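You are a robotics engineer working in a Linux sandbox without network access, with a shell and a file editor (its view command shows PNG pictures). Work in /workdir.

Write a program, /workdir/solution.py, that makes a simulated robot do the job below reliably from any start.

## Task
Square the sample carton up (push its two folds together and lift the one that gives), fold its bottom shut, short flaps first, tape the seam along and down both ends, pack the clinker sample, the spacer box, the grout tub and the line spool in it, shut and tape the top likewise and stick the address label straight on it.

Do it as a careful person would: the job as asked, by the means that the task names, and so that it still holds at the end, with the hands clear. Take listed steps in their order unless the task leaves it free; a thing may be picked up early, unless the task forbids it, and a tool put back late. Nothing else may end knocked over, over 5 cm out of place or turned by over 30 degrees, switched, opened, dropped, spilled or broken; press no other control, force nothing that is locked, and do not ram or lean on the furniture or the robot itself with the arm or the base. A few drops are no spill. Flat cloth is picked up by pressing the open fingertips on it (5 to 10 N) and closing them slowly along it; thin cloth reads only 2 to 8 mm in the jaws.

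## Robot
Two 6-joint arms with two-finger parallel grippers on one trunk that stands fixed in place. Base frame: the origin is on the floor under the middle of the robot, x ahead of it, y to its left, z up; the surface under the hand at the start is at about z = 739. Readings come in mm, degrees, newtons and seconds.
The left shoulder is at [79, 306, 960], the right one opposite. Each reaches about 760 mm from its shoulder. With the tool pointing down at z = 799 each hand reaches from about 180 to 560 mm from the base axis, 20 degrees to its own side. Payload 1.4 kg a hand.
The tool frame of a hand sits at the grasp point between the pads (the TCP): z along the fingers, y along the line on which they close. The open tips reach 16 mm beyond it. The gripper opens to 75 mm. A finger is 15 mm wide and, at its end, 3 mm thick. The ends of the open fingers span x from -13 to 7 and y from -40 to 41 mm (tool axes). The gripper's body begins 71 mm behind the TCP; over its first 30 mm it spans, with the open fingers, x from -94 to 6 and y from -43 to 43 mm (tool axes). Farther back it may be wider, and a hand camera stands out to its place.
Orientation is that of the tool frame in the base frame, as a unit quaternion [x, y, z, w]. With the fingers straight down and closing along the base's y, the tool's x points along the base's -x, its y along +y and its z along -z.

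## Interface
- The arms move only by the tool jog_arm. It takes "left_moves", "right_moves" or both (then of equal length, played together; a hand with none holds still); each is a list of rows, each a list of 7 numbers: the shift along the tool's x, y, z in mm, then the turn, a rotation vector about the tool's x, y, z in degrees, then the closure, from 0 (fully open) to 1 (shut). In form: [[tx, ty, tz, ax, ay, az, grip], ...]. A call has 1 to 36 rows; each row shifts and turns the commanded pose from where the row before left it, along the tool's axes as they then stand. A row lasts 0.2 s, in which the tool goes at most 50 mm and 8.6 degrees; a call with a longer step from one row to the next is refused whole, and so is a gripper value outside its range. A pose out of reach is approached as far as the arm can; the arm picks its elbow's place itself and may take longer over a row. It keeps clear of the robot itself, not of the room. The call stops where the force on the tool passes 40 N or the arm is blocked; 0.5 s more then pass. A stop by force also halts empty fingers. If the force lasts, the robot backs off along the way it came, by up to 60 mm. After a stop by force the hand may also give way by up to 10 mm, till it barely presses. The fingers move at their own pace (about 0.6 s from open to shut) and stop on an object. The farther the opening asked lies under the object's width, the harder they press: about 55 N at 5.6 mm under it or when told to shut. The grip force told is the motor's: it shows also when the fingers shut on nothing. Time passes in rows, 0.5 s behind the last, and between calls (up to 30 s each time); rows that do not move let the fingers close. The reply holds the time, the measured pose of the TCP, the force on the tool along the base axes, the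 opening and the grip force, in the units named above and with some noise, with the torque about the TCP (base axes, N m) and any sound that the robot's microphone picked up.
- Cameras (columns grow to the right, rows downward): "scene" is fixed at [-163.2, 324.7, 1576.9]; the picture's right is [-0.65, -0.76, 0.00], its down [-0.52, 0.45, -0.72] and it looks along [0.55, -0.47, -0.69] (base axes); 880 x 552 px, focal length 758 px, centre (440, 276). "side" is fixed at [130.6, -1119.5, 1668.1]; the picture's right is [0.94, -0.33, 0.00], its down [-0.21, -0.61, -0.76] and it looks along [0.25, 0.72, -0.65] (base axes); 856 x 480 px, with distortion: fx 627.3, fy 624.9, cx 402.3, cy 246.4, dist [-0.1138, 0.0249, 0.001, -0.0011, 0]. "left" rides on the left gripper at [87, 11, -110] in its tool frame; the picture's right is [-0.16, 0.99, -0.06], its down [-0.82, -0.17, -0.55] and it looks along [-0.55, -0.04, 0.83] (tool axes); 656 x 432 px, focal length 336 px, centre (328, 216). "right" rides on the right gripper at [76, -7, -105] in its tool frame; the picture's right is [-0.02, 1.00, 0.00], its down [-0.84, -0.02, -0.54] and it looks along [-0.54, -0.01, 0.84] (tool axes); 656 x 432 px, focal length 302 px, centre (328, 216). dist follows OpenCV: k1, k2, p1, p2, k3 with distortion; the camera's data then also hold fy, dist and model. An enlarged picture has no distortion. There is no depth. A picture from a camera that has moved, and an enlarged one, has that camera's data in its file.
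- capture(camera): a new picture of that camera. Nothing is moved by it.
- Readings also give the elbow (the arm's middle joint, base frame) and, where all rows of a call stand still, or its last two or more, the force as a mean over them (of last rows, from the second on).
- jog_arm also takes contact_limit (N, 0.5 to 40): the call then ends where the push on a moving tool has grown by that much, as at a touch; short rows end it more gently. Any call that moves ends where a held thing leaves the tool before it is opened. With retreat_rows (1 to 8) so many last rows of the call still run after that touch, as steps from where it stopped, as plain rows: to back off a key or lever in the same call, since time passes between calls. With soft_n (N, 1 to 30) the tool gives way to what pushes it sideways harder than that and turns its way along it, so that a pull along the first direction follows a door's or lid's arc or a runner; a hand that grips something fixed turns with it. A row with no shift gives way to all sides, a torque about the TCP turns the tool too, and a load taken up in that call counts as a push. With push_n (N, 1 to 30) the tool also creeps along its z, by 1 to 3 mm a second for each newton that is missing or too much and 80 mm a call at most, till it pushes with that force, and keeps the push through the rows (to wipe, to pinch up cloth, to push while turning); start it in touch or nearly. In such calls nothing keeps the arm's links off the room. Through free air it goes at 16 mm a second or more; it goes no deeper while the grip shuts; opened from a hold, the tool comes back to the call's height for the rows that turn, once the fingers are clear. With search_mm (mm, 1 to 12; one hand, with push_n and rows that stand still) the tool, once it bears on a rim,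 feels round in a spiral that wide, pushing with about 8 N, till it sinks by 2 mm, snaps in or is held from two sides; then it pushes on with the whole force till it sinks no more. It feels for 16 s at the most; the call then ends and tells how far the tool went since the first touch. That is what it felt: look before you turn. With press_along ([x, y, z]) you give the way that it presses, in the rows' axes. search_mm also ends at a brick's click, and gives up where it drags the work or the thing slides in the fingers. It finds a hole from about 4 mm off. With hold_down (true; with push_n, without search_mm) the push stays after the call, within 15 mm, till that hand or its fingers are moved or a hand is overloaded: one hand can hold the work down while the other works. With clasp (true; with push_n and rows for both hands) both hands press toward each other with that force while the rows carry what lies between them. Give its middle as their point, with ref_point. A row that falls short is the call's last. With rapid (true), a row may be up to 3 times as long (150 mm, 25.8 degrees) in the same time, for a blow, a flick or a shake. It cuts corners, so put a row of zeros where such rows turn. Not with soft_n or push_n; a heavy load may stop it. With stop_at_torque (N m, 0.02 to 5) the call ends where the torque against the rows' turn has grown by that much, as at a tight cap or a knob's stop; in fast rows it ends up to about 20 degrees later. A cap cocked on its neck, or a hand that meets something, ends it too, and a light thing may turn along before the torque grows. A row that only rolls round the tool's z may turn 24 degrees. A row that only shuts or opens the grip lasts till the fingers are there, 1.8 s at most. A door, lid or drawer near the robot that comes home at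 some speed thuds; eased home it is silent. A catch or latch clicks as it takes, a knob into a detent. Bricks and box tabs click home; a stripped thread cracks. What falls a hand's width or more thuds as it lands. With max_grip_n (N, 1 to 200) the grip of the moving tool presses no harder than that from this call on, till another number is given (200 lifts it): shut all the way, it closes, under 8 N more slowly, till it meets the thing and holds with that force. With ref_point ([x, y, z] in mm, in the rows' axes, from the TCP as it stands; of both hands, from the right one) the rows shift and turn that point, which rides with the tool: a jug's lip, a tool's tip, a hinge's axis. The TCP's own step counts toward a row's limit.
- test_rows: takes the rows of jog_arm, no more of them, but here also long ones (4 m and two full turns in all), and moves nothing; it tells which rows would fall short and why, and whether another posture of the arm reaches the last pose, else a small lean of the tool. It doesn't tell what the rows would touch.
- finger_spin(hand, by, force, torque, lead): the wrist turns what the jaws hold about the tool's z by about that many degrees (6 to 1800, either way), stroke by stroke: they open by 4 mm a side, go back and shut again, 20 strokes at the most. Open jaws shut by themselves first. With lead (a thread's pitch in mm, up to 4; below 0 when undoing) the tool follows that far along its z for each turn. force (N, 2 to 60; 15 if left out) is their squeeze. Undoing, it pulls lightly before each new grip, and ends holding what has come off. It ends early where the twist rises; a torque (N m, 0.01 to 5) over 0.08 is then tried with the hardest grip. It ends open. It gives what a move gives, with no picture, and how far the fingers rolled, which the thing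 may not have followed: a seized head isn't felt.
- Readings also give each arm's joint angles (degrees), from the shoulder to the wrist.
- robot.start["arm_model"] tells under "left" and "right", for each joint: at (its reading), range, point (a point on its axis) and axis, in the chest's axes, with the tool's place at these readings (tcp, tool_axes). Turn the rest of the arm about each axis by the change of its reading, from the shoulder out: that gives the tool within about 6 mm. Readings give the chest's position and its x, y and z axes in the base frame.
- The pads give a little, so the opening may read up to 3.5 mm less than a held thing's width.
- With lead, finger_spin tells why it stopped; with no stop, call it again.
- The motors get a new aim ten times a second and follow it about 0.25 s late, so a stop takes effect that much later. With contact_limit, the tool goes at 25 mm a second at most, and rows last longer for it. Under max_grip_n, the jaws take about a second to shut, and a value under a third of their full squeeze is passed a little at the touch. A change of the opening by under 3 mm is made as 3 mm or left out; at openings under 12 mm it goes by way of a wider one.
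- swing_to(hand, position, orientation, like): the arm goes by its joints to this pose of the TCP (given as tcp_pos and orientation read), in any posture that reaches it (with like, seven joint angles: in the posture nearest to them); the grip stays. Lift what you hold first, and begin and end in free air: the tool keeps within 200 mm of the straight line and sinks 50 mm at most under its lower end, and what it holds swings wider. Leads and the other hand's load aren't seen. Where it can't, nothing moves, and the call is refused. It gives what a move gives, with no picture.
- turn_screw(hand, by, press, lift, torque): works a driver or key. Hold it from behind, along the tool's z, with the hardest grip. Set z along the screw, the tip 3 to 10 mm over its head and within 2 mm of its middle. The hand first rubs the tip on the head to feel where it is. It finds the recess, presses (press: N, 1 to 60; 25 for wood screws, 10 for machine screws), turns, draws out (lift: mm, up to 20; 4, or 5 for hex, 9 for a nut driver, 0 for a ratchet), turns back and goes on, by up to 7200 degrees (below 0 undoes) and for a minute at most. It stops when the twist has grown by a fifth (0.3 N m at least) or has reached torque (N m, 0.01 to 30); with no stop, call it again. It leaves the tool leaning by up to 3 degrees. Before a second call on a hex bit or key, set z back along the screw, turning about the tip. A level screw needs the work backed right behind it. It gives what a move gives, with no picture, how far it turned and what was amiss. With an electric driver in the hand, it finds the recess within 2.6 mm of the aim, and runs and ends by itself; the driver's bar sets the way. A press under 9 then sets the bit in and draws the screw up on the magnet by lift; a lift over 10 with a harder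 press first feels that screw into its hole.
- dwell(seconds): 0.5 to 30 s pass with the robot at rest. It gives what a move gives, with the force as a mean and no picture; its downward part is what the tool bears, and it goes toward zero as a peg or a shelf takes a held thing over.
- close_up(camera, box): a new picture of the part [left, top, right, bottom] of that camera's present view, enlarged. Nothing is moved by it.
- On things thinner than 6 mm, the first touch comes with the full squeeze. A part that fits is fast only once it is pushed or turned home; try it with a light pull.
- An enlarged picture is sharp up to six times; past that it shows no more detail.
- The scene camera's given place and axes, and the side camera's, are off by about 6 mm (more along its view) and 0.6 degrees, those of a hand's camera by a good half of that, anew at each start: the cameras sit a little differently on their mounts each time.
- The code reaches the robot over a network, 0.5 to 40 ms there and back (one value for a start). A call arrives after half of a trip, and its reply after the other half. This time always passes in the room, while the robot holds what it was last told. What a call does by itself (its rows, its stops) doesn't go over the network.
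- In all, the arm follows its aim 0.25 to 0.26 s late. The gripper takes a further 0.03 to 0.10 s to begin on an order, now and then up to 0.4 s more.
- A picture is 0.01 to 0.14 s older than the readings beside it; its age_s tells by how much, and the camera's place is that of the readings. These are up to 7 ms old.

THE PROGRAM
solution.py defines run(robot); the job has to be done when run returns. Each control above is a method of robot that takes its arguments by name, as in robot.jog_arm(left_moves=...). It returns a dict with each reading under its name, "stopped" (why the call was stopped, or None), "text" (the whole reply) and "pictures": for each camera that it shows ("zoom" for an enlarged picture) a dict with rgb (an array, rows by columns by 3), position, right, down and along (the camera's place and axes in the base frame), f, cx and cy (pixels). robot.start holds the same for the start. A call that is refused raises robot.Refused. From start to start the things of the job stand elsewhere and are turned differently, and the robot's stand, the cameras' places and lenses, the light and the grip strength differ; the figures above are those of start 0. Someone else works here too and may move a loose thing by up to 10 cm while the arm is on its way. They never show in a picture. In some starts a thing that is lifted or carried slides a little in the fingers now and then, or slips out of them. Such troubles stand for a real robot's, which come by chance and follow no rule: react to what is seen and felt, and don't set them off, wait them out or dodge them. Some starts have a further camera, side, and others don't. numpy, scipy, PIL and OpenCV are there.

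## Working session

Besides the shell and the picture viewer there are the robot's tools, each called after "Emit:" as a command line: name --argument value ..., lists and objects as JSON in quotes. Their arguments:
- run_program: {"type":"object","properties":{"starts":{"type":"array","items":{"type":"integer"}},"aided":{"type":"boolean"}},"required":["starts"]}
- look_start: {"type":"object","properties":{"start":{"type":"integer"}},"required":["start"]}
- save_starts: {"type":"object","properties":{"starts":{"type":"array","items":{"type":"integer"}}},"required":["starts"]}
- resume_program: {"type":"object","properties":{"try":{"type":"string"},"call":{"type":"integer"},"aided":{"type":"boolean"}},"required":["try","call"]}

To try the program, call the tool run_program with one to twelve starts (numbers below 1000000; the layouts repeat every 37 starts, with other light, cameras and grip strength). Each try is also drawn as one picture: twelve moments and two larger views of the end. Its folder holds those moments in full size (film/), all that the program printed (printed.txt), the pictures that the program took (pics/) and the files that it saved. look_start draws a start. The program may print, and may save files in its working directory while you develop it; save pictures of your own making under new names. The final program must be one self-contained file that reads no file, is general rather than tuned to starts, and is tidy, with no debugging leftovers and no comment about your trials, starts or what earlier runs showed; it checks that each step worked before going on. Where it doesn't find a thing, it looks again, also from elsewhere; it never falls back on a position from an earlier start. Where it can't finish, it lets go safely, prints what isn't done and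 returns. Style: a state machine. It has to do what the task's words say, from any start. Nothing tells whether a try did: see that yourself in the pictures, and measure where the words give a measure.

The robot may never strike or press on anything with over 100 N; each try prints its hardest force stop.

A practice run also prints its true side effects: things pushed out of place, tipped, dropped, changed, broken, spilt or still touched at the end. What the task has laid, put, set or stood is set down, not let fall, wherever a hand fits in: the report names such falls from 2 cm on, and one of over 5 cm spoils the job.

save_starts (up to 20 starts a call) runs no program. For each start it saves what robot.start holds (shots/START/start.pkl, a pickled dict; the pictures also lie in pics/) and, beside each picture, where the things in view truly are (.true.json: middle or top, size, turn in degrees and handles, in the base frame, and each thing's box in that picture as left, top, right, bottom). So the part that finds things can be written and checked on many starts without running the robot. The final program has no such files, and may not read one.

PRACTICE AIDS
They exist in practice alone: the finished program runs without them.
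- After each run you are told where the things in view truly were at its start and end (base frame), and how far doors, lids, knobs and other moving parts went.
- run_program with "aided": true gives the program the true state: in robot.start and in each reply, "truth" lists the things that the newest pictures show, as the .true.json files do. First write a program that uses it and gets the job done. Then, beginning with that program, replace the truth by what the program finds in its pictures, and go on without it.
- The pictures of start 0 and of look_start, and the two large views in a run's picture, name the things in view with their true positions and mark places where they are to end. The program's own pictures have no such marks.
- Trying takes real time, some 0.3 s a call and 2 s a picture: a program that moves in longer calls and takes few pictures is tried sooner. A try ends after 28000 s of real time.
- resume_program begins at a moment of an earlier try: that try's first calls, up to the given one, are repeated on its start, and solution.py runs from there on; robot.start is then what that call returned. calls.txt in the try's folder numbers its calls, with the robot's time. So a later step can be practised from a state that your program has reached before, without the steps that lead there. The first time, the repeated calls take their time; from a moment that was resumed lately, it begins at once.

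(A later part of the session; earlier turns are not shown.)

```bash
cd /workdir && cat src/k_job.py
```

```text
# ---------------------------------------------------------------- the job

WORK_PLACES = ((470, -225, 32), (485, -200, 34), (445, -250, 28))
HAND_OVER = vec(340, 20)
SLOTS = {"grout tub": (-12, -74), "line spool": (40, 72), "clinker sample": (-26, 22), "spacer box": (38, -8)}
STEPS = ("find the things", "square the carton up", "shut and tape the bottom", *(f"pack the {name}" for name in SLOTS),
         "shut and tape the top", "stick the label on", "put the tape gun back")


def swept(frame, xs, ys):
    """Balls that cover a rectangle on the bench."""
    x, y = (np.linspace(low + 20, high - 20, int(high - low) // 30) for low, high in (xs, ys))
    return carried(frame, np.array([(*point, 20, 20) for point in itertools.product(x, y)]))


def work_space(place):
    """The part of the bench that the carton and the hands need at a work place."""
    return np.vstack([swept(placed(*place), (-115, 120), (-150, 150)), swept(placed(*place), (-85, 0), (-230, -150)),
                      swept(placed(*place), (-40, 40), (140, 200))])


class Job:
    """The state machine: each state is a method that does and checks one step and returns the next state."""

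    def __init__(self, robot):
        self.rig = Rig(robot)
        self.left, self.right = self.rig.hands
        self.scene = Scene(self.rig)
        self.porter = Porter(self.rig, self.scene)
        self.work_place = self.gun_home = self.squaring = self.fork = self.twist = None
        self.to_do, self.rivals, self.pushes = list(STEPS), [], itertools.cycle(PUSHES)

    def run(self):
        state, visits, setbacks = self.survey, collections.Counter(), collections.Counter()
        while self.to_do and setbacks[self.to_do[0]] < 5 and visits[self.to_do[0], state] < 14:
            visits[self.to_do[0], state] += 1
            try:
                state = state()
            except Trouble as trouble:
                print(f"Trouble in trying to {self.to_do[0]}: {trouble}")
                setbacks[self.to_do[0]] += 1
                state = self.recover
        for move in (self.let_go, *(functools.partial(hand.travel, REST[hand.side]) for hand in self.rig.hands)):
            with contextlib.suppress(Trouble):
                move()
        print("Not done: " + "; ".join(self.to_do) if self.to_do else "The carton is packed, taped and labelled.")

    def step_done(self):
        del self.to_do[0]
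        return self.decide

    def decide(self):
        """Choose the state that suits the carton and the next step."""
        carton, step = self.scene.carton, self.to_do[0]
        if step == "square the carton up":
            return self.clear if carton.corner < 72 else self.step_done()
        if carton.lying:
            return self.stand
        if step == "shut and tape the bottom":
            return self.ready_gun
        if not carton.sealed:
            return self.tip_over
        if step == "stick the label on":
            return self.stick_label if len(self.left.load) else self.peel_label
        return {"shut and tape the top": self.fold_short, "put the tape gun back": self.tidy}.get(step, self.pack)

    def recover(self):
        """Free the hands and see how things stand."""
        self.let_go()
        if self.to_do[0] == "find the things":
            return self.survey
        carton = self.inspect(shift=14, turn=6, corner=8 * (not self.scene.carton.sealed), flaps=3, rivals=self.rivals)
        self.rivals = []
        if carton.corner < 8:
            self.scene.note(CARTON, carton.place)
            self.find_flat_carton()
        if carton.lying:
            return self.decide
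        if self.to_do[0].startswith("shut"):
            self.scene.read_flaps()
        return self.realign if self.astray() else self.decide

    # ---- shared moves

    def let_go(self):
        for hand in self.rig.hands[::-1]:
            hand.back_off()
        if self.porter.under_way:
            self.porter.break_off()

    def astray(self):
        miss = self.scene.carton.place - self.work_place
        return norm(miss[:2]) > 14 or abs(miss[2]) > 3

    def watch(self, hand):
        """Stand by, looking at the carton."""
        post = self.scene.viewpoint(hand, self.scene.carton.frame[:3, 3], *((420, 50) if hand is self.right else (540, 0)))
        hand.travel(post, None if len(hand.load) else 75)

    def inspect(self, **doubts):
        for hand in self.rig.hands:
            self.watch(hand)
        self.right.move(self.right.aim)
        return self.follow(**doubts)

    def follow(self, **doubts):
        if not self.scene.track(**doubts):
            raise Trouble("the carton is not as expected")
        return self.scene.carton

    def find_flat_carton(self):
        for hand in self.rig.hands:
            self.watch(hand)
        return self.scene.locate(CARTON, self.right)

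    def park(self, name, keep_out):
        """Bring an item to the free place nearest to where both hands reach."""
        spots = sorted(itertools.product(range(240, 600, 15), range(-160, 440, 15)), key=lambda spot: norm(spot - HAND_OVER))
        places = ((*spot, yaw) for spot in spots for yaw in KINDS[name].yaws[::3])
        goals = list(itertools.islice(self.porter.free_places(name, places, keep_out), 0, 24, 3))
        if not goals:
            raise Trouble(f"there is no room to set the {name} aside")
        hand = self.porter.bring(name, self.rig.hands, Site(goals))
        self.scene.locate(name, hand)
        hand.travel(REST[hand.side])

    def shift_gun(self, places):
        goals = list(itertools.islice(places, 30))
        if not goals:
            raise Trouble("there is no room for the tape gun")
        self.scene.locate(GUN, self.porter.bring(GUN, [self.right], Site(goals)))

    # ---- states

    def survey(self):
        views = self.scene.survey()
        for name in KINDS:
            self.scene.find(name, views)
        for name in (CARTON, GUN, FEEDER, *LOADS):
            if name not in self.rig.things:
                self.scene.locate(name, self.right if name in (CARTON, GUN) else self.left)
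        self.scene.review((CARTON, GUN, *LOADS))
        self.gun_home = self.scene.places[GUN]

        def merit(place):
            space = work_space(place)
            footing = apply(inverse(self.scene.edge) @ placed(*place), (-84, END, 0))[0]
            crowd = sum(block_clearance(space, self.rig.things[name]) < 0 for name in (*LOADS, GUN))
            return min(footing + 10, block_clearance(space, self.rig.things[FEEDER]), 20) - 3 * crowd

        self.work_place = max(WORK_PLACES, key=merit)
        return self.step_done()

    def in_the_way(self, space):
        return [name for name in (*LOADS, GUN) if name in self.rig.things and block_clearance(space, self.rig.things[name]) < 5]

    def plan_squaring(self):
        """The plan for the nearest place at which the carton can be opened with the fewest things set aside."""
        here, going = self.scene.carton.place, self.in_the_way(work_space(self.work_place))
        loose = [block for name in (*LOADS, GUN) if name not in going for block in self.rig.things[name]]
        places = sorted(itertools.product(range(425, 540, 20), range(-320, -40, 20), (here[2], *range(-20, 31, 10))),
                        key=lambda place: norm((place - here) * (1, 1, 2)))

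        def plans():
            for place in [here] * int(here[0] > 405) + places:
                footing = apply(inverse(self.scene.edge) @ placed(*place), [(-50, 110, 0), (-50, -270, 0)])[:, 0].min()
                plan = Squaring(self.rig, place, loose) if footing > (0 if place is here else 12) else None
                if plan and plan.margin > 2 and (place is here or plan.allows_drawing(here)):
                    yield plan

        return choose(itertools.islice(plans(), 15), lambda plan: -len(set(self.in_the_way(plan.space)) - set(going)),
                      "square the carton up", enough=0)

    def clear(self):
        """Set aside what lies where the hands or the carton have to go."""
        self.squaring = self.plan_squaring()
        keep_out = np.vstack([work_space(self.work_place), self.squaring.space])
        crowd = sorted(self.in_the_way(keep_out), key=lambda name: -self.scene.places[name][1])
        if not crowd:
            return self.square if self.squaring.place is self.scene.carton.place else self.draw
        if crowd[0] == GUN:
            shifts = itertools.product(range(-150, 61, 15), range(-150, 1, 15), range(-30, 31, 15))
            self.shift_gun(self.porter.free_places(GUN, self.scene.places[GUN] + sorted(shifts, key=norm), keep_out))
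        else:
            self.park(crowd[0], keep_out)
        return self.clear

    def arrive(self, legs):
        """Bring hands (hand: legs) over the flat carton; tell whether it and the things round it still lie as they did."""
        for hand, way in legs.items():
            hand.travel(way["reach"][0], 0)
        moved = self.scene.carton.corner < 8 and self.scene.review((CARTON, GUN, *LOADS))
        if moved:
            self.find_flat_carton()
        return not moved

    def draw(self):
        """Draw the flat carton to the place where it is to be opened."""
        goal, legs = self.squaring.place, self.squaring.drawing(self.scene.carton.place)
        if not legs or self.scene.carton.corner > 20:
            raise Trouble("there is no room to draw the carton")
        if not self.arrive(legs):
            return self.clear
        for hand, way in legs.items():
            hand.move(*way["reach"][1:], step=10)
        self.rig.move({hand: way["draw"] for hand, way in legs.items()}, step=9, hold=2)
        probe(self, 'drawn ' + ''.join(I((h.tool - h.aim.tool)[:3, 3]) for h in legs))
        self.rig.move({hand: way["leave"] for hand, way in legs.items()}, step=10)
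        self.scene.note(CARTON, goal)
        self.find_flat_carton()
        print('  goal', I(goal))
        return self.clear

    def square(self):
        """Push the two folds together, lift the one that gives and lead it so far over that it springs back square."""
        plan, start, misses = self.squaring, self.scene.carton.corner, []
        if not self.arrive({hand: plan.legs(hand) for hand in self.rig.hands}):
            return self.clear
        for hand in self.rig.hands:
            _, near, on_bench = plan.legs(hand)["reach"]
            hand.move(near, step=15)
            hand.settle()
            hand.move(on_bench.tool, on_bench, step=5, hold=2)
            misses.append((hand.tool - on_bench.tool)[:3, 3] @ plan.folds[:3, :3])
        higher, harder = next(self.pushes) if start < 8 else (1, 0.6)
        left, right = (plan.legs(hand, (misses[0][0], 0, miss[2] + higher * (hand is self.right)), harder, start)
                       for hand, miss in zip(self.rig.hands, misses))
        self.rivals = [plan.carton(corner) for corner in range(2, 93, 15)]
        for hand, legs in ((self.left, left), (self.right, right)):
            hand.move(*legs["aim"], step=5)
            hand.settle()
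        for stop, push in zip(left["open"], right["open"]):
            self.rig.move({self.left: [stop], self.right: [push]}, step=6)
        excess = norm(apply(self.left.tool - self.right.tool, TIP)) - norm(apply(stop.tool - push.tool, TIP))
        probe(self, 'span %.1f' % excess)
        if excess > 5:
            self.rig.move({self.left: left["undo"], self.right: right["undo"]}, step=8)
            raise Trouble("neither fold gave")
        self.rig.move({self.left: left["rise"], self.right: right["rise"]}, step=9)
        self.scene.note_carton(plan.carton(90))
        self.left.move(*left["leave"], step=10)
        self.left.travel(REST["left"])
        self.right.move(*right["over"], step=9, hold=20)
        probe(self, 'over')
        self.right.move(*right["leave"], step=9)
        if self.inspect(shift=10, turn=3, corner=8).corner < 72:
            raise Trouble("the carton did not open")
        return self.step_done()

    def stand(self):
        """Pinch the upper flap of the lying carton and roll the carton upright at the work place."""
        carton, space = self.scene.carton, work_space(self.work_place)
        self.scene.review(LOADS)
        for name in set(self.in_the_way(space)) - {GUN}:
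            self.park(name, space)
        upright = Carton(*self.work_place, False, carton.sealed, carton.corner)
        self.rivals = [carton, upright]
        options = {self.right: ((20, 30, 40, 50), (0, 8, 16, 24), (0, 20, -20, 35, -35), (0, 40, -30), (0, 180)),
                   self.left: ((20, 30, 40), (0,), (45, 55), (55,), (0,))}
        ways = ((hand, raising(carton, upright, y, aside, roll, droop, lean))
                for hand in options for droop, lean, aside, y, roll in itertools.product(*options[hand]))

        def score(way):
            hand, path = way
            margin = hand.margin(path[:2], self.rig.obstacles("backdrop"), 75)
            return margin if margin < -3 else min(margin, hand.margin(path[2:], self.rig.obstacles("backdrop", CARTON), 50))

        hand, path = choose(ways, score, "stand the carton up", enough=10)
        hand.other.travel(REST[hand.other.side])
        hand.travel(path[0], 75)
        hand.move(path[1], step=10)
        hand.settle()
        hand.grip(0, 10, hold=5)
        probe(self, 'light')
        hand.move(*path[2:5], step=10)
        self.pinch(hand)
        hand.move(*path[5:-1], step=15, hold=2)
        hand.grip(50, hold=2)
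        self.scene.note_carton(upright)
        hand.move(path[-1], step=12)
        self.inspect(shift=12, turn=5, corner=0 if carton.sealed else 10, flaps=4)
        self.rivals = []
        return self.decide

    def realign(self):
        """Clasp the upright carton by its end walls and slide it back to the work place."""
        carton, legs = self.scene.carton, {}
        goal = carton.moved(self.work_place)
        for hand in self.rig.hands:
            legs[hand] = hand.choose((sliding(hand, carton.frame, goal.frame, lean, 1.2 if carton.sealed else 0.4)
                                      for lean in (65, 80, 50, 35)), "slide the carton", 75)
            hand.reach(legs[hand]["reach"], 75)
        for leg in ("slide", "leave"):
            self.rig.move({hand: way[leg] for hand, way in legs.items()}, step=9, turn=4, hold=2)
        self.scene.note_carton(goal)
        self.inspect(shift=10, turn=4)
        return self.decide

    def pinch(self, hand):
        hand.grip(0, hold=3)
        if not 1.2 < hand.width < 6:
            raise Trouble(f"the {hand.side} hand did not get the flap")

    def bend(self, targets):
        self.left.move(*targets, step=8, turn=5, hold=2)
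        if not 1.2 < self.left.width < 8 or gap(self.left.tool, self.left.aim.tool)[0] > 20:
            raise Trouble("the flap does not follow the left hand")

    def unpinch(self, legs):
        self.left.jaws = 24
        self.left.move(*legs["open"], hold=2)
        self.left.leave(legs["leave"], 10)

    def gun_room(self, place):
        return self.porter.pick_up(self.right, GUN, WORKING_GRIP, place)[2]

    def ready_gun(self):
        """Turn the gun on the bench, if need be, so that the hand can take it the right way round."""
        here = self.scene.places[GUN]
        if self.gun_room(here) > 8:
            return self.fold_short
        shifts = itertools.product(range(-150, 61, 30), range(-150, 91, 30), range(0, 131, 10))
        places = self.porter.free_places(GUN, here + sorted(shifts, key=norm), work_space(self.work_place))
        self.shift_gun(place for place in places if self.gun_room(place) > 14 and self.gun_room(place - 6 * Z) > 14)
        return self.ready_gun

    def fold_short(self):
        """Fold a short flap that still stands, so far down that it stays low; the carton is drawn to its place by it."""
        hand, carton = self.right, self.scene.carton
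        if carton.flaps[:2].min() > 58:
            return self.hold_shut if carton.flaps.min() > 72 else self.fold_long
        k = int(carton.flaps[1] <= 58)
        placed_well = carton.moved(self.work_place)
        ways = ([short_fold(hand, box, 1 - 2 * k, carton.flaps[k], pitch) for box in (carton.frame, placed_well.frame)]
                for pitch in (15, 20, 10, 30, 40))
        legs = hand.choose(({**there, "reach": here["reach"], "draw": there["reach"][1:]} for here, there in ways), "fold a short flap", 40)
        self.watch(self.left)
        hand.reach(legs["reach"], 50)
        self.pinch(hand)
        hand.move(*legs["draw"], step=10, turn=4)
        hand.move(*legs["fold"], step=8, turn=5)
        for (*_, hand.jaws), aim in zip(UNPINCHING, legs["open"]):
            hand.move(aim, step=12, turn=7)
        hand.move(*legs["press"], step=8, hold=10)
        probe(self, 'pressed')
        hand.move(*legs["leave"], step=12)
        self.scene.note_carton(placed_well)
        self.scene.expect({k: 70})
        self.inspect(shift=10, turn=4, corner=4, flaps=3, unknown=[k])
        return self.realign if k == LEFT and self.astray() else self.fold_short

    def fold_long(self):
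        """Fold the long flaps with the left hand while the right one keeps down what is shut."""
        left, right = self.rig.hands
        carton = self.scene.carton
        back, front = (left.choose((long_fold(left, carton.frame, way, carton.flaps[k], pitch) for pitch in (72, 78, 84, 90)),
                                   "fold a long flap", 40) for way, k in ((1, BACK), (-1, FRONT)))
        iron = right.choose((ironing(right, carton.frame, lean) for lean in (14, 20, 26, 32)), "keep the short flaps down")
        keep = right.choose((keeping(right, carton.frame, lean) for lean in (0, 4, 8, 12, 16, 24)), "keep the long flaps down", 45)
        left.reach(back["reach"], 40)
        self.pinch(left)
        right.travel(iron["reach"][0], 0)
        if carton.flaps[2:].max() < 22:
            right.move(*iron["reach"][1:], step=12, hold=2)
            probe(self, 'iron')
            self.bend(back["begin"])
            right.move(*iron["leave"], step=20)
        self.bend(back["fold"])
        right.move(*keep["reach"], step=12)
        probe(self, 'back')
        self.unpinch(back)
        right.move(*keep["back"], step=8)
        self.scene.expect({LEFT: 90, RIGHT: 90, BACK: 90})
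        left.reach(front["reach"], 40)
        self.pinch(left)
        self.bend(front["begin"])
        self.bend(front["fold"])
        probe(self, 'front')
        right.move(*keep["lift"], step=10)
        right.jaws = 45
        right.move(*keep["spread"], step=8, hold=1)
        right.settle()
        right.move(*keep["both"], step=8, hold=1)
        probe(self, 'both')
        self.unpinch(front)
        probe(self, 'out')
        right.move(*keep["shut"], step=8, hold=1)
        probe(self, 'shut')
        self.scene.expect({FRONT: 90})
        return self.hold_shut

    def hold_shut(self):
        """Take both long flaps over with the left hand, so that the right one is free for the gun."""
        left, right = self.rig.hands
        box = self.follow(shift=10, corner=2).frame
        self.fork = left.choose((forking(left, box, pitch) for pitch in (45, 52, 60)), "hold the long flaps", 49, [right.aim])
        left.reach(self.fork["reach"], 49)
        for aim in self.fork["press"]:
            left.move(aim, step=10)
        right.leave([right.aim.tool, shifted(right.aim.tool, 15 * Z)])
        self.watch(right)
        if self.follow(unknown=(FRONT, BACK)).flaps.min() < 72:
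            raise Trouble("the long flaps are not shut")
        self.scene.expect({FRONT: 90, BACK: 90})
        return self.tape

    def tape(self):
        """Tape the seam from the right wall to the left one; halfway the left hand makes room and holds a corner."""
        left, right = self.rig.hands
        gun = self.porter.approach(GUN, lambda: self.porter.plan(GUN, [right], Site([self.scene.places[GUN]]), [WORKING_GRIP]))
        self.porter.take(gun)
        right.travel(taping(right, self.scene.carton.frame, gun.grip)["reach"][0], step=25)
        right.settle()
        box, grip = self.follow().frame, self.porter.true_grip(gun)
        legs = taping(right, box, grip)
        holds = (pressing(left, box, (62, y), pointing(yaw, pitch, roll), 16)
                 for y, pitch, yaw, roll in itertools.product((80, 95), (68, 75, 60), (-122, -115, -129), (-70, -50)))
        hold = left.choose(holds, "hold the carton for taping", 0, [aim for leg in list(legs)[3:] for aim in legs[leg]])
        right.move(*legs["reach"], step=15)
        right.settle()
        right.move(*legs["stick"], step=8, hold=5)
        probe(self, 'stick')
        if "rip" not in right.move(*legs["begin"], step=6, turn=4):
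            raise Trouble("the tape did not take")
        left.leave(self.fork["leave"])
        left.reach(hold["reach"], 0)
        for aim in hold["press"]:
            left.move(aim, step=10)
        right.move(*legs["along"], step=7, turn=4)
        self.tape_end(box, grip)
        right.move(*legs["leave"], step=15)
        left.leave(hold["leave"])
        left.travel(REST["left"])
        self.porter.put(gun)
        self.inspect()
        if not all(self.scene.tape_shows()):
            raise Trouble("the tape does not lie along the seam and down both ends")
        return self.step_done()

    def tape_end(self, box, grip):
        """Roll over the left edge and down the wall, pulling harder where the gun stays behind, and cut the tape."""
        hand, roller, drag = self.right, apply(inverse(grip), ROLLER + 29 * Z), 0.4
        for leg, way in (("edge", box[:3, 1]), ("end", -Z)):
            hand.move(*taping(hand, box, grip, drag)[leg], step=5, turn=4, hold=1)
            for _ in range(3):
                distance, force = hand.lag(roller, way)
                probe(self, '%s lag %.0f' % (leg, distance))
                if distance < 4:
                    break
                drag = min(drag + force, 8)
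                hand.move(taping(hand, box, grip, drag)[leg][-1], step=7, turn=4, hold=1)
        for aim in taping(hand, box, grip, drag)["cut"]:
            heard = hand.move(aim, step=8, turn=3, hold=1)
            probe(self, 'cut')
            if "snap" in heard:
                break

    def tip_over(self):
        """Clasp the carton by its end walls and roll it onto its back."""
        carton, legs = self.scene.carton, {}
        leans = sorted(itertools.product((35, 50, 65, 80), (0, 10, 20, 30, 42)), key=lambda lean: lean[1] - lean[0])
        for hand in self.rig.hands:
            legs[hand] = hand.choose((tipping(hand, carton.frame, 34, *lean) for lean in leans), "tip the carton over", 75)
            hand.reach(legs[hand]["reach"], 75)
        lying = Carton(*apply(carton.frame, (6, 22, 0))[:2], carton.place[2], True, True, carton.corner)
        self.rivals = [carton, lying]
        for leg in ("clasp", "roll", "leave"):
            self.rig.move({hand: way[leg] for hand, way in legs.items()}, step=9, turn=6, hold=2)
            probe(self, leg)
        self.scene.note_carton(lying)
        self.inspect(shift=12, turn=5, flaps=3)
        return self.stand

    def pack(self):
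        """Put the next item into its place in the carton, by way of the middle of the bench if it is out of reach."""
        name, carton = self.to_do[0].removeprefix("pack the "), self.scene.carton
        slot = carton.frame[:3, :2] @ SLOTS[name]
        site = Site([carton.place + slot + 90 * Z], 8.0, (200 * Z - slot / 3, 120 * Z, 48 * Z), -10.0, 6.0)
        if self.porter.plan(name, self.rig.hands[::-1], site).margin < 1:
            self.park(name, work_space(carton.place))
        self.porter.bring(name, self.rig.hands[::-1], site)
        self.scene.track()
        return self.step_done()

    def peel_label(self):
        """Peel the label off the feeder, held so that it can be laid along the seam."""
        left, box = self.left, self.scene.carton.frame
        self.scene.look(left, vec(*self.scene.places[FEEDER][:2], 75), 280)
        self.scene.locate(FEEDER, left)
        twists = [rot(roll * Z) @ rot(aside * Y) for aside in (0, -20, 20, -40, 40) for roll in (-90, 90)]
        ways = ((peeling(left, self.scene.places[FEEDER], pitch, twist), twist) for twist in twists for pitch in (72, 80, 64, 56))

        def score(way):
            return min(left.margin(whole(way[0]), self.rig.obstacles("backdrop", FEEDER), 26),
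                       left.margin(whole(laying(left, box, 64, way[1])), self.rig.obstacles("backdrop", CARTON), 0))

        legs, self.twist = choose(ways, score, "take the label", 10)
        left.reach(legs["reach"], 26)
        left.grip(0, hold=3)
        left.carry(string_of_balls(30 * Z, 110 * Z, 35, 3))
        left.move(*legs["peel"], step=6)
        return self.stick_label

    def stick_label(self):
        """Lay the label beside the seam, hold it down while the left hand draws out, and dab it on."""
        left, right = self.rig.hands
        box = self.scene.carton.frame
        left.travel(laying(left, box, 64, self.twist)["reach"][0], step=20)
        left.carry()
        left.settle()
        self.scene.views = self.scene.glance(box[:3, 3], 260)
        held = self.scene.label_place(box @ HELD_LABEL, (5, 5, 5, 5, 2, 4))
        spot = box @ placed(*LABEL, -held[2]) @ pose(-held[0] * X)
        lay = left.choose((laying(left, spot, pitch, self.twist) for pitch in (64, 58, 70)), "lay the label")
        left.move(*lay["reach"], *lay["lay"], step=6)
        left.settle()
        probe(self, 'laid', True)
        axes = choose((pointing(yaw, pitch, roll) for pitch in (20, 35) for yaw in (50, 0, 90) for roll in (50, 0, -50)),
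                      lambda axes: right.margin(whole(pressing(right, box, LABEL, axes, 0)), self.rig.obstacles("backdrop", CARTON), 0),
                      "press the label")
        press = pressing(right, box, (LABEL[0], -20), axes, 12)
        right.reach(press["reach"], 0)
        right.move(*press["press"], step=8)
        left.jaws = 15
        left.move(*lay["open"], hold=3)
        left.leave(lay["leave"], 7)
        self.watch(left)
        right.move(*press["leave"], step=12)
        for y in range(-50, 51, 20):
            right.move(*whole(pressing(right, box, (LABEL[0], y), axes, 6)), step=14)
        box = self.inspect().frame
        if not self.scene.label_shows():
            raise Trouble("the label is not on the carton")
        skew = self.scene.label_place(box @ pose((*LABEL, TOP + 1)), (8, 8, 0, 0, 0, 4))[2]
        if abs(skew) > 8:
            print(f"The label lies {abs(skew):.0f} degrees askew.")
        return self.step_done()

    def tidy(self):
        """Put the gun back where it lay."""
        miss = self.scene.places[GUN] - self.gun_home
        if norm(miss[:2]) < 25 and abs(wrap(miss[2])) < 12:
            return self.step_done()
        shifts = itertools.product(range(-20, 21, 10), range(-20, 21, 10), (0, -8, 8))
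        self.shift_gun(iter(self.gun_home + sorted(shifts, key=norm)))
        return self.tidy
```

```bash
cd /workdir && cat src/j_porter.py src/g_things.py
```

```text
# ---------------------------------------------------------------- carrying things

Handling = collections.namedtuple("Handling", "width squeeze weight centre balls grips turns")
Transfer = collections.namedtuple("Transfer", "name hand grip take put goal site margin")
Site = collections.namedtuple("Site", "places floor descent play enough", defaults=(0.0, (70 * Z, 20 * Z), 10.0, 14.0))
Site.__doc__ = """Where a thing may be set down: places (x, y, yaw), their height, the way down, the jaws' play, the room asked."""
LOADS = {"clinker sample": (30, 2.5), "grout tub": (12, 0.8), "line spool": (15, 0.5), "spacer box": (10, 0.5)}  # squeeze, weight
REST = {"left": pose((260, 400, 210), pointing(20)), "right": pose((210, -490, 210), pointing(-50))}
WORKING_GRIP = pose((-86, HANDLE[1], 28), pointing(0, 10, 180))


def outline(blocks, spacing=14):
    """Small balls along the edges of blocks."""
    points = np.vstack([apply(block.frame, edge_marks(block, spacing)[0] * block.half) for block in blocks])
    return np.column_stack([points, np.ones(len(points))])


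def handling(name, place):
    """How a thing is held; its centre, its balls and the grips (tool poses) are given from under its middle."""
    if name == GUN:
        grips = [WORKING_GRIP, *(pose((x, HANDLE[1], 28), pointing(0, tilt)) for x, tilt in ((-92, 30), (-86, 45), (-106, 15)))]
        return Handling(21, 200, 4.5, vec(-14, -10, 29), carried(pose(29 * Z), gun_balls()), grips, (0,))
    width, height = place[-2:]
    tilts = (*sorted(range(-35, 36, 5), key=abs), 45, 55)
    grips = [pose((0, 0, max(height - 7, 22) + abs(tilt) / 9), pointing(0, tilt)) for tilt in tilts]
    return Handling(width, *LOADS[name], height / 2 * Z, outline(KINDS[name].shape(0, 0, 0, *place[3:])[:1]), grips,
                    range(0, 360, 15 if len(place) == 5 else 180))


class Porter:
    """Takes loose things up and sets them down."""

    def __init__(self, rig, scene):
        self.rig, self.scene, self.under_way = rig, scene, None

    def stance(self, hand, name, grip, site):
        """The best tool pose for holding a thing by a grip at one of a site's places, that place, and its margin."""
        how, blocks = handling(name, self.scene.places[name]), self.rig.obstacles("backdrop", name)

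        def tools():
            for lean, place, turn in itertools.product(sorted(range(-25, 26, 5), key=abs), site.places, how.turns):
                yield placed(*place[:2], place[2] + turn, site.floor) @ about(grip[:3, 3], lean * X) @ grip, place, lean

        def score(option):
            tool, _, lean = option
            margin = hand.margin([tool, *(shifted(tool, up) for up in site.descent)], blocks, how.width + site.play)
            return min(margin, site.enough + 4) - abs(lean) * site.enough / 70

        (tool, place, _), margin = best_of(tools(), score, site.enough)
        return tool, place, margin

    def pick_up(self, hand, name, grip, place):
        return self.stance(hand, name, grip, Site([place], play=10.0))

    def plan(self, name, hands, site, grips=None):
        """The best way for one of the hands to bring a thing to a site."""
        place = self.scene.places[name]

        def transfers():
            for hand, grip in itertools.product(hands, grips or handling(name, place).grips):
                take, _, first = self.pick_up(hand, name, grip, place)
                put, goal, second = self.stance(hand, name, grip, site) if first > -3 else (None, None, first)
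                yield Transfer(name, hand, grip, take, put, goal, site, min(first, second))

        return best_of(transfers(), lambda transfer: transfer.margin, site.enough)[0]

    def approach(self, name, planner):
        """Bring a hand over a thing, look again, and plan anew for as long as the thing turns out to lie elsewhere."""
        for _ in range(4):
            transfer, before = planner(), self.scene.places[name]
            if transfer.margin < -3:
                raise Trouble(f"no hand can get at the {name}")
            hand = transfer.hand
            hand.travel(shifted(transfer.take, 70 * Z), 75)
            hand.settle()
            if self.scene.locate(name, hand) < 6:
                now = self.scene.places[name]
                turn = wrap(now[2] - before[2], 180) if len(KINDS[name].yaws) > 1 else 0
                take = placed(*now[:2], turn) @ inverse(placed(*before[:2], 0)) @ transfer.take
                if gap(hand.tool, take)[0] > 80:
                    hand.travel(shifted(take, 70 * Z))
                return transfer._replace(take=take)
        raise Trouble(f"the {name} does not stay in its place")

    def take(self, transfer):
        name, hand, grip, tool = transfer[:4]
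        how = handling(name, self.scene.places[name])
        hand.jaws = min(75, how.width + 18)
        hand.move(shifted(tool, 45 * Z), step=8)
        hand.settle()
        hand.move(tool, step=10)
        hand.settle()
        hand.grip(0, how.squeeze, hold=3)
        if abs(hand.width - how.width) > 7:
            hand.grip(min(75, how.width + 18))
            hand.move(shifted(tool, 70 * Z), step=15)
            raise Trouble(f"the {hand.side} hand did not get the {name}")
        del self.rig.things[name]
        self.under_way = transfer
        self.hold(name, hand, grip)
        hand.move(shifted(tool, 70 * Z), step=12)

    def hold(self, name, hand, grip):
        how = handling(name, self.scene.places[name])
        hand.carry(carried(inverse(grip), how.balls), how.weight, apply(inverse(grip), how.centre))

    def true_grip(self, transfer):
        """The grip as the cameras show it, for a thing may slide in the fingers."""
        name, hand, grip = transfer[:3]
        blocks, tool = KINDS[name].shape(0, 0, 0, *self.scene.places[name][3:]), hand.tool

        def slid(*slip):
            return grip @ pose(slip[:3], rot(slip[3:]))

        hand.carry()
        views = self.scene.glance((tool @ inverse(grip))[:3, 3], 200)
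        slip, quality = fit(lambda *slip: [block.moved(tool @ inverse(slid(*slip))) for block in blocks],
                            np.zeros(6), (6, 1, 4, 0.5, 4, 0.5), views, self.rig.obstacles("bench", "backdrop"))
        seen_slip(self, name, slip, quality, views, [block.moved(tool @ inverse(slid(*slip))) for block in blocks], hand, grip)
        grip = slid(*slip) if quality > 0.3 else grip
        self.hold(name, hand, grip)
        return grip

    def put(self, transfer):
        name, hand, site = transfer.name, transfer.hand, transfer.site
        load = carried(transfer.put, hand.load)
        tool = shifted(transfer.put, (site.floor - 1 - (load[:, 2] - load[:, 3]).min()) * Z)
        way = [shifted(tool, up) for up in site.descent]
        hand.travel(way[0], step=25)
        for stop in way[1:]:
            hand.move(stop, step=15)
            hand.settle()
        hand.move(tool, step=6, hold=1)
        if hand.tool[2, 3] > tool[2, 3] + 16:
            raise Trouble(f"something is in the way of the {name}")
        hand.carry()
        hand.move(tool, step=5)
        hand.grip(hand.width + 11, hold=2)
        self.scene.note(name, (*transfer.goal[:3], *self.scene.places[name][3:]), site.floor)
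        self.under_way = None
        hand.move(*way[::-1], step=15)

    def break_off(self):
        """Put a thing that is under way back where it lay, or look for it if it has slipped out."""
        transfer = self.under_way
        name, hand, place = transfer.name, transfer.hand, self.scene.places[transfer.name]
        if hand.width > 8:
            self.put(transfer._replace(put=transfer.take, goal=place, site=Site([place])))
            return
        self.under_way = None
        hand.carry()
        below = hand.tool @ inverse(transfer.grip)
        self.scene.note(name, (*below[:2, 3], heading(below[:, 0]), *place[3:]))
        self.scene.locate(name, hand)

    def bring(self, name, hands, site):
        def planner():
            transfer = self.plan(name, hands, site)
            transfer.hand.other.travel(REST[transfer.hand.other.side])
            return transfer

        transfer = self.approach(name, planner)
        self.take(transfer)
        self.put(transfer)
        return transfer.hand

    def free_places(self, name, places, keep_out):
        """Those of the places (x, y, yaw) where a thing lies on the bench, clear of other things and of some balls."""
        sizes, others = self.scene.places[name][3:], self.rig.obstacles("bench", "backdrop", name)
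        balls, on_bench = handling(name, self.scene.places[name]).balls, inverse(self.scene.edge)
        known = carried(on_bench, outline(self.rig.obstacles("bench", "backdrop")))[:, 1]
        for room, place in itertools.product((20, 9), places):
            there = carried(placed(*place), balls)
            inward, along = carried(on_bench, there).T[:2]
            if 10 < inward.min() and inward.max() < 350 and known.min() < along.min() and along.max() < known.max() + 10:
                if block_clearance(there, others) > room and block_clearance(keep_out, KINDS[name].shape(*place, *sizes)) > 10:
                    yield place


# ---------------------------------------------------------------- the things

def placed(x, y, yaw, z=0.0):
    return pose((x, y, z), rot(yaw * Z))


def cuboid(colour, x, y, yaw, length, width, height):
    return [Block(placed(x, y, yaw, height / 2), (length, width, height), colour)]


def drum(colour, core, share, x, y, yaw, diameter, height):
    """A cylinder whose top shows a smaller circle."""
    return [Block(placed(x, y, yaw, height / 2), (diameter, height), colour),
            Block(placed(x, y, yaw, height - 1), (share * diameter, 2), core)]


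HANDLE, ROLLER = vec(-128, -28, 0), vec(106, -59, 0)


def tape_gun(x, y, yaw):
    """The gun on its side, by the middle of its roll; x points from the handle toward the head."""
    frame = placed(x, y, yaw, 29)
    return [Block(frame, (108, 48), "orange"), Block(frame, (75, 50), "red"),
            Block(frame @ pose(HANDLE), (120, 19, 30), "red"), Block(frame @ pose(ROLLER), (24, 52), "dark")]


def gun_balls():
    """The gun as balls in its own frame."""
    return np.vstack([[(27 * cos(a), 27 * sin(a), 0, 29) for a in range(0, 360, 45)],
                      string_of_balls(HANDLE - 48 * X, HANDLE + 48 * X, 14, 5),
                      string_of_balls(ROLLER - 16 * Z, ROLLER + 16 * Z, 12, 3), [(72, -36, 0, 22)]])


def feeder(x, y, yaw):
    """The label feeder, by the middle of its label; x points from the label's free end into the feeder."""
    return [Block(placed(x, y, yaw, 75), (115, 77, 1), "white"),
            Block(placed(x, y, yaw, 37) @ pose(30 * X), (109, 118, 74), "dark")]


def bench_edge(x, y, yaw):
    return [Block(placed(x, y, yaw), (1, 900, 1))]


LEFT, RIGHT, FRONT, BACK = range(4)


class Carton:
    """The carton's shape. Its frame sits in the middle of the tube: z to the end in work, y to the left wall.

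    Flaps are listed left, right, front, back; 0 degrees is in line with the wall and 90 is shut.
    """

    def __init__(self, x, y, yaw, lying, sealed, corner=90.0, flaps=(0, 0, 0, 0)):
        self.place, self.lying, self.sealed, self.corner, self.flaps = vec(x, y, yaw), lying, sealed, corner, vec(*flaps)
        self.across = vec(sin(corner), -cos(corner), 0)
        if lying:
            self.frame = placed(x, y, yaw, 4) @ pose(axes=rot(-90 * Y)) @ pose(80 * self.across)
        else:
            self.frame = placed(x, y, yaw, 54.5 if sealed else 130.5)

    def moved(self, place):
        return Carton(*place, self.lying, self.sealed, self.corner, self.flaps)

    def wall(self, k):
        """The frame in the middle of a wall: x outward, z as the carton's."""
        side = vec(-self.across[1], self.across[0], 0)
        middle, outward = ((110 * Y, side), (-110 * Y, -side), (-80 * self.across, -X), (80 * self.across, X))[k]
        return self.frame @ pose(middle + 2 * outward, axes_zx(Z, outward))

    def flap(self, k, angle, end=1):
        length, hinge = (154, 46.5) if k < 2 else (214, 50.5)
        return Block(self.wall(k) @ pose((-2, 0, end * hinge), rot(-end * angle * Y)) @ pose((2, 0, end * 40)), (4, length, 80))

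    def blocks(self):
        """The flaps in work, the walls, and the other flaps unless it stands on them shut."""
        return ([self.flap(k, angle) for k, angle in enumerate(self.flaps)]
                + [Block(self.wall(k), (4, 160, 93) if k < 2 else (4, 220, 101)) for k in range(4)]
                + [self.flap(k, 90 * self.sealed, -1) for k in range(4) if self.lying or not self.sealed])


def flat_carton(x, y, yaw):
    return Carton(x, y, yaw, True, False, 2).blocks()


Kind = collections.namedtuple("Kind", "shape sizes yaws")
HALF_TURN = range(0, 180, 10)
KINDS = {
    "sample carton": Kind(flat_carton, (), range(-60, 61, 2)),
    "label feeder": Kind(feeder, (), range(-48, 49, 6)),
    "tape gun": Kind(tape_gun, (), range(-120, 121, 3)),
    "spare roll": Kind(functools.partial(drum, "orange", None, 0.74), (103, 49), [0]),
    "crayon pack": Kind(functools.partial(cuboid, "yellow"), (151, 60, 22), HALF_TURN),
    "grout tub": Kind(functools.partial(drum, "blue", "blue", 0.82), (54, 38), [0]),
    "line spool": Kind(functools.partial(drum, None, "orange", 0.8), (52, 37), [0]),
    "spacer box": Kind(functools.partial(cuboid, "green"), (80, 48, 35), HALF_TURN),
    "clinker sample": Kind(functools.partial(cuboid, "brick"), (115, 52, 25), HALF_TURN),
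}
```

```bash
cd /workdir && cat src/d_rig.py
```

```text
# ---------------------------------------------------------------- motion

Aim = collections.namedtuple("Aim", "tool give")


def as_aim(target):
    return target if isinstance(target, Aim) else Aim(target, np.zeros(6))


def whole(legs):
    return [aim for leg in legs.values() for aim in leg]


class Hand:
    """One arm. Its targets are true tool poses, or aims that also exert a force."""

    FRICTION = vec(0.15, 0.3, 0.22, 0.2, 0.27, 0.25)

    def __init__(self, rig, side, start):
        self.rig, self.side, self.way = rig, side, 1 if side == "left" else -1
        self.model, self.chain = (Chain(start["arm_model"][side], vec(*start["chest position"])) for _ in range(2))
        self.chain.base = pose(-BENCH_HEIGHT * Z)
        self.take(start)
        self.camera = inverse(self.read) @ camera_pose(start["pictures"][side])
        self.mount = np.eye(4)
        self.jaws = self.width
        self.load, self.weight, self.load_centre = np.zeros((0, 4)), 0.0, np.zeros(3)
        self.start_from_here()

    def take(self, reply):
        self.read = pose(reply[self.side + "_tcp_pos"], Rotation.from_quat(reply[self.side + "_orientation"]).as_matrix())
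        self.joints = np.array(reply[self.side + "_joint angles"])[Chain.USED]
        self.force = np.array(reply.get(self.side + "_mean force", reply[self.side + "_wrist_force"]))
        self.width = reply[self.side + "_gripper_width"]

    def start_from_here(self):
        self.command, self.aim, self.lead, self.adrift = self.read, Aim(self.tool, -self.sag(self.tool)), np.zeros(6), True

    def carry(self, balls=(), weight=0.0, centre=(0, 0, 0)):
        """Tell what the hand holds: its balls, its weight and where that acts, in the tool frame."""
        tool, give = self.aim.tool, self.aim.give + self.sag(self.aim.tool)
        self.load, self.weight, self.load_centre = np.reshape(balls, (-1, 4)), weight, centre
        self.aim = Aim(tool, give - self.sag(tool))

    def sag(self, tool):
        return self.pushing(tool, apply(tool, self.load_centre), self.weight * Z).give if self.weight else np.zeros(6)

    @property
    def other(self):
        return self.rig.right if self is self.rig.left else self.rig.left

    @property
    def tool(self):
        """Where the tool truly is."""
        return self.chain.forward(self.joints + self.chain.droop(self.joints))

    def bearing(self, point):
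        """The heading from the arm's foot to a point."""
        return heading(point - apply(self.chain.base, self.chain.foot))

    def shape(self, width=None):
        lens = self.camera[:3, 3] - 7 * self.camera[:3, 2]
        width = max(self.width, self.jaws) if width is None else width
        return np.vstack([[(*lens, 17)], string_of_balls(lens, vec(5, 0, -115), 7, 8)[2:], hand_balls(round(width)), self.load])

    def body(self):
        return self.chain.balls(self.joints, self.shape())

    def pushing(self, tool, point, force):
        return Aim(tool, self.chain.give(self.chain.solve(tool)[0], point, force))

    def lag(self, spot, way):
        """How far a spot of the hand stays behind its aim along a way, and the force that would take it there."""
        point = apply(self.aim.tool, spot)
        distance = (point - apply(self.tool, spot)) @ way
        return distance, distance / (1000 * np.radians(self.pushing(self.aim.tool, point, way).give) ** 2 @ Chain.STIFFNESS)

    def readings_for(self, tool):
        joints, spare = self.chain.solve(tool)
        if spare < -8:
            raise Trouble(f"the {self.side} hand cannot reach {tool[:3, 3].round()}")
        return joints - self.chain.droop(joints)

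    def command_for(self, joints, aim):
        low, high = self.model.range.T
        joints = joints + aim.give + self.sag(aim.tool)
        return self.model.forward(np.clip(joints, np.maximum(low + 1, vec(-180, -180, 22, -180, 0, -180)), high - 1))

    def rows_to(self, aim, count):
        """Rows (command, aim, lead) to an aim; each joint is led on by as much as its friction holds it back."""
        start, out = self.aim, []
        before = self.readings_for(start.tool)
        for share in np.linspace(0, 1, count + 1)[1:]:
            self.aim = Aim(blend(start.tool, aim.tool, share), start.give + share * (aim.give - start.give))
            joints = self.readings_for(self.aim.tool)
            self.lead = np.clip(self.lead + joints - before,
                                np.minimum(self.lead, -self.FRICTION), np.maximum(self.lead, self.FRICTION))
            out.append((self.command_for(joints + self.lead, self.aim), self.aim, self.lead))
            before = joints
        return out

    def steps(self, commands):
        """The robot's rows that lead through these commands."""
        steps = [inverse(a) @ b for a, b in zip([self.command, *commands], commands)]
        return [np.round([*step[:3, 3], *turn_of(step), np.clip(1 - self.jaws / 75, 0, 1)], 7).tolist() for step in steps]

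    def move(self, *targets, **how):
        return self.rig.move({self: targets}, **how)

    def settle(self):
        """In free air, take out the error that friction has left."""
        for gain in (1.0, 0.8):
            if gap(self.tool, self.aim.tool)[0] < 1.8:
                break
            self.lead = self.lead + gain * np.clip(self.readings_for(self.aim.tool) - self.joints, -1, 1)
            self.move(self.aim, hold=1)

    def grip(self, width, force=200.0, hold=1):
        self.jaws = width
        return self.move(self.aim, hold=hold, max_grip_n=force)

    def clearance(self, joints, blocks=None, width=None):
        """Room around the arm in one posture or a stack of them."""
        balls = self.chain.balls(joints, self.shape(width))
        return np.minimum(block_clearance(balls, self.rig.obstacles() if blocks is None else blocks),
                          block_clearance(balls[..., :-3, :], trunk(self.chain.base)) - 15)

    def margin(self, targets, blocks=None, width=None):
        """How well the arm can take all these poses: its least room in mm, a degree to a joint's end counting as 3."""
        postures, least = [], math.inf
        for target in targets:
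            joints, spare = self.chain.solve(as_aim(target).tool)
            if spare < 0:
                return spare - 100
            postures.append(joints)
            least = min(least, 3 * spare)
        return min(least, self.clearance(np.array(postures), blocks, width).min())

    def choose(self, ways, purpose, width=0, beside=()):
        """The first way (name of a leg: its targets) of working on the carton that the arm can take well.

        Beside are targets that the other hand has to go through while this one presses.
        """
        blocks = self.rig.obstacles("backdrop", CARTON)

        def score(legs):
            margin = self.margin(whole(legs), blocks, width)
            if beside and margin > -3:
                margin = min(margin, ball_clearance(self.sweep(legs["press"], width), self.other.sweep(beside)))
            if beside and margin > -3 and self.rig.arms_meet(self, legs["press"][-1:], beside):
                margin = -math.inf
            return margin

        return choose(ways, score, purpose)

    def sweep(self, targets, width=None):
        """The balls that the arm fills at all of these targets."""
        return np.vstack(self.chain.balls([self.chain.solve(as_aim(target).tool)[0] for target in targets], self.shape(width)))

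    def free_room(self, joints):
        return np.minimum(self.clearance(joints), ball_clearance(self.chain.balls(joints, self.shape()), self.other.body()))

    def travel(self, target, jaws=None, step=35.0):
        """Go to a pose round all known obstacles."""
        tool = as_aim(target).tool
        if jaws is not None:
            self.jaws = jaws
        for margin in (30, 12):
            way = route(self.chain, self.chain.solve(self.aim.tool)[0], self.chain.solve(tool)[0], self.free_room, margin)
            if way is not None:
                break
        else:
            raise Trouble(f"the {self.side} hand finds no free way to {tool[:3, 3].round()}")
        self.lead = np.clip(self.lead, -self.FRICTION, self.FRICTION)
        self.move(*self.chain.forward(way[:-1]), tool, step=step)
        if self.adrift:
            self.adrift = False
            self.rig.call("swing_to", hand=self.side, position=self.command[:3, 3].tolist(),
                          orientation=Rotation.from_matrix(self.command[:3, :3]).as_quat().tolist(),
                          like=np.insert(self.joints, 2, 0).tolist())

    def reach(self, targets, jaws):
        """Travel to the first target and go on straight, coming to rest exactly on the last."""
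        self.travel(targets[0], jaws)
        self.move(*targets[1:], step=12)
        self.settle()

    def leave(self, targets, step=12):
        """Draw back from the carton, and make sure that it does not come along."""
        self.move(*targets, step=step, hold=1)
        if gap(self.tool, self.aim.tool)[0] > 14:
            raise Trouble(f"the {self.side} hand is caught")

    def back_off(self):
        """Stop pressing, let go of a flap and draw back into free air."""
        self.move(self.tool, step=10)
        if self.jaws == 0 and self.width > 1.2 and not len(self.load):
            self.grip(24, hold=2)
        ways = [shifted(self.aim.tool, up * Z - back * self.aim.tool[:3, 2])
                for back, up in ((60, 20), (45, 45), (0, 70), (60, 0), (25, 10), (0, 25))]
        if self.clearance(self.joints) < 25:
            self.move(choose(ways, lambda way: self.margin([way]), "draw back", least=-60), step=10)


class Rig:
    """Both arms, the cameras and the things (name: blocks) that the arms have to keep off."""

    def __init__(self, robot):
        self.robot = robot
        self.left, self.right = self.hands = [Hand(self, side, robot.start) for side in SIDES]
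        self.fixed = {name: View(name, picture, shifted(camera_pose(picture), -BENCH_HEIGHT * Z), [])
                      for name, picture in robot.start["pictures"].items() if name not in SIDES}
        self.things = {}

    def obstacles(self, *but):
        return [block for name, blocks in self.things.items() if name not in but for block in blocks]

    def call(self, control, **arguments):
        try:
            reply = getattr(self.robot, control)(**arguments)
        except self.robot.Refused as refusal:
            raise Trouble(f"{control} was refused: {refusal}") from None
        for hand in self.hands:
            if hand.side + "_tcp_pos" in reply:
                hand.take(reply)
        return reply

    def move(self, paths, step=35.0, turn=7.0, hold=0, **options):
        """Lead one hand or both (hand: targets) straight from target to target, in step; tell what was heard."""
        before = {hand: (hand.aim, hand.lead) for hand in paths}
        rows = {hand: [] for hand in paths}
        try:
            for targets in zip(*paths.values()):
                aims = dict(zip(paths, map(as_aim, targets)))
                gaps = [gap(*(hand.command_for(hand.readings_for(a.tool), a) for a in (hand.aim, aim)))
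                        for hand, aim in aims.items()]
                count = max(1, *(math.ceil(max(way / step, angle / turn)) for way, angle in gaps))
                for hand, aim in aims.items():
                    rows[hand] += hand.rows_to(aim, count)
        finally:
            for hand in paths:
                hand.aim, hand.lead = before[hand]
        rows = {hand: part + part[-1:] * hold for hand, part in rows.items()}
        return "".join(self.jog({hand: part[first:first + 36] for hand, part in rows.items()}, options)
                       for first in range(0, len(rows[hand]), 36))

    def arms_meet(self, hand, first, then):
        """Whether the arms would meet if a hand went through some targets and the other one then through its own."""
        paths = {hand: first + first[-1:] * len(then), hand.other: [hand.other.aim] * len(first) + then}
        moves = {hand.side + "_moves": hand.steps([hand.command_for(hand.readings_for(aim.tool), aim) for aim in path])
                 for hand, path in paths.items()}
        return "other arm" in self.call("test_rows", **moves)["text"]

    def jog(self, rows, options):
        moves = {hand.side + "_moves": hand.steps([row[0] for row in part]) for hand, part in rows.items()}
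        verdict = self.call("test_rows", **moves)["text"]
        if "fall short" in verdict:
            raise Trouble(verdict)
        reply = self.call("jog_arm", **moves, **options)
        stop = reply["stopped"] or next((key for key in reply if "out of reach" in key), None)
        for hand, part in rows.items():
            hand.command, hand.aim, hand.lead = part[-1]
            if stop:
                hand.start_from_here()
        if stop:
            raise Trouble(stop)
        return str(reply.get("heard", ""))

    def view_of(self, camera, picture):
        if camera in SIDES:
            hand = self.hands[SIDES.index(camera)]
            correction = hand.tool @ hand.mount @ inverse(hand.model.forward(hand.joints))
        else:
            correction = self.fixed[camera].frame @ inverse(self.fixed[camera].told)
        return View(camera, picture, correction @ camera_pose(picture), [hand.body() for hand in self.hands])

    def see(self, camera):
        return self.view_of(camera, self.call("capture", camera=camera)["pictures"][camera])

    def close_ups(self, centre, radius):
        """Enlarged pictures of a ball of space from the fixed cameras."""
        views = []
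        for camera, whole in self.fixed.items():
            middle, reach, size = whole.project(centre), radius / whole.scale(centre), whole.rgb.shape[1::-1]
            box = np.clip([middle - reach, middle + reach], 0, size).astype(int)
            if (box[1] - box[0]).min() > max(16, 0.6 * reach):
                reply = self.call("close_up", camera=camera, box=box.ravel().tolist())
                views.append(self.view_of(camera, reply["pictures"]["zoom"]))
        return views
```

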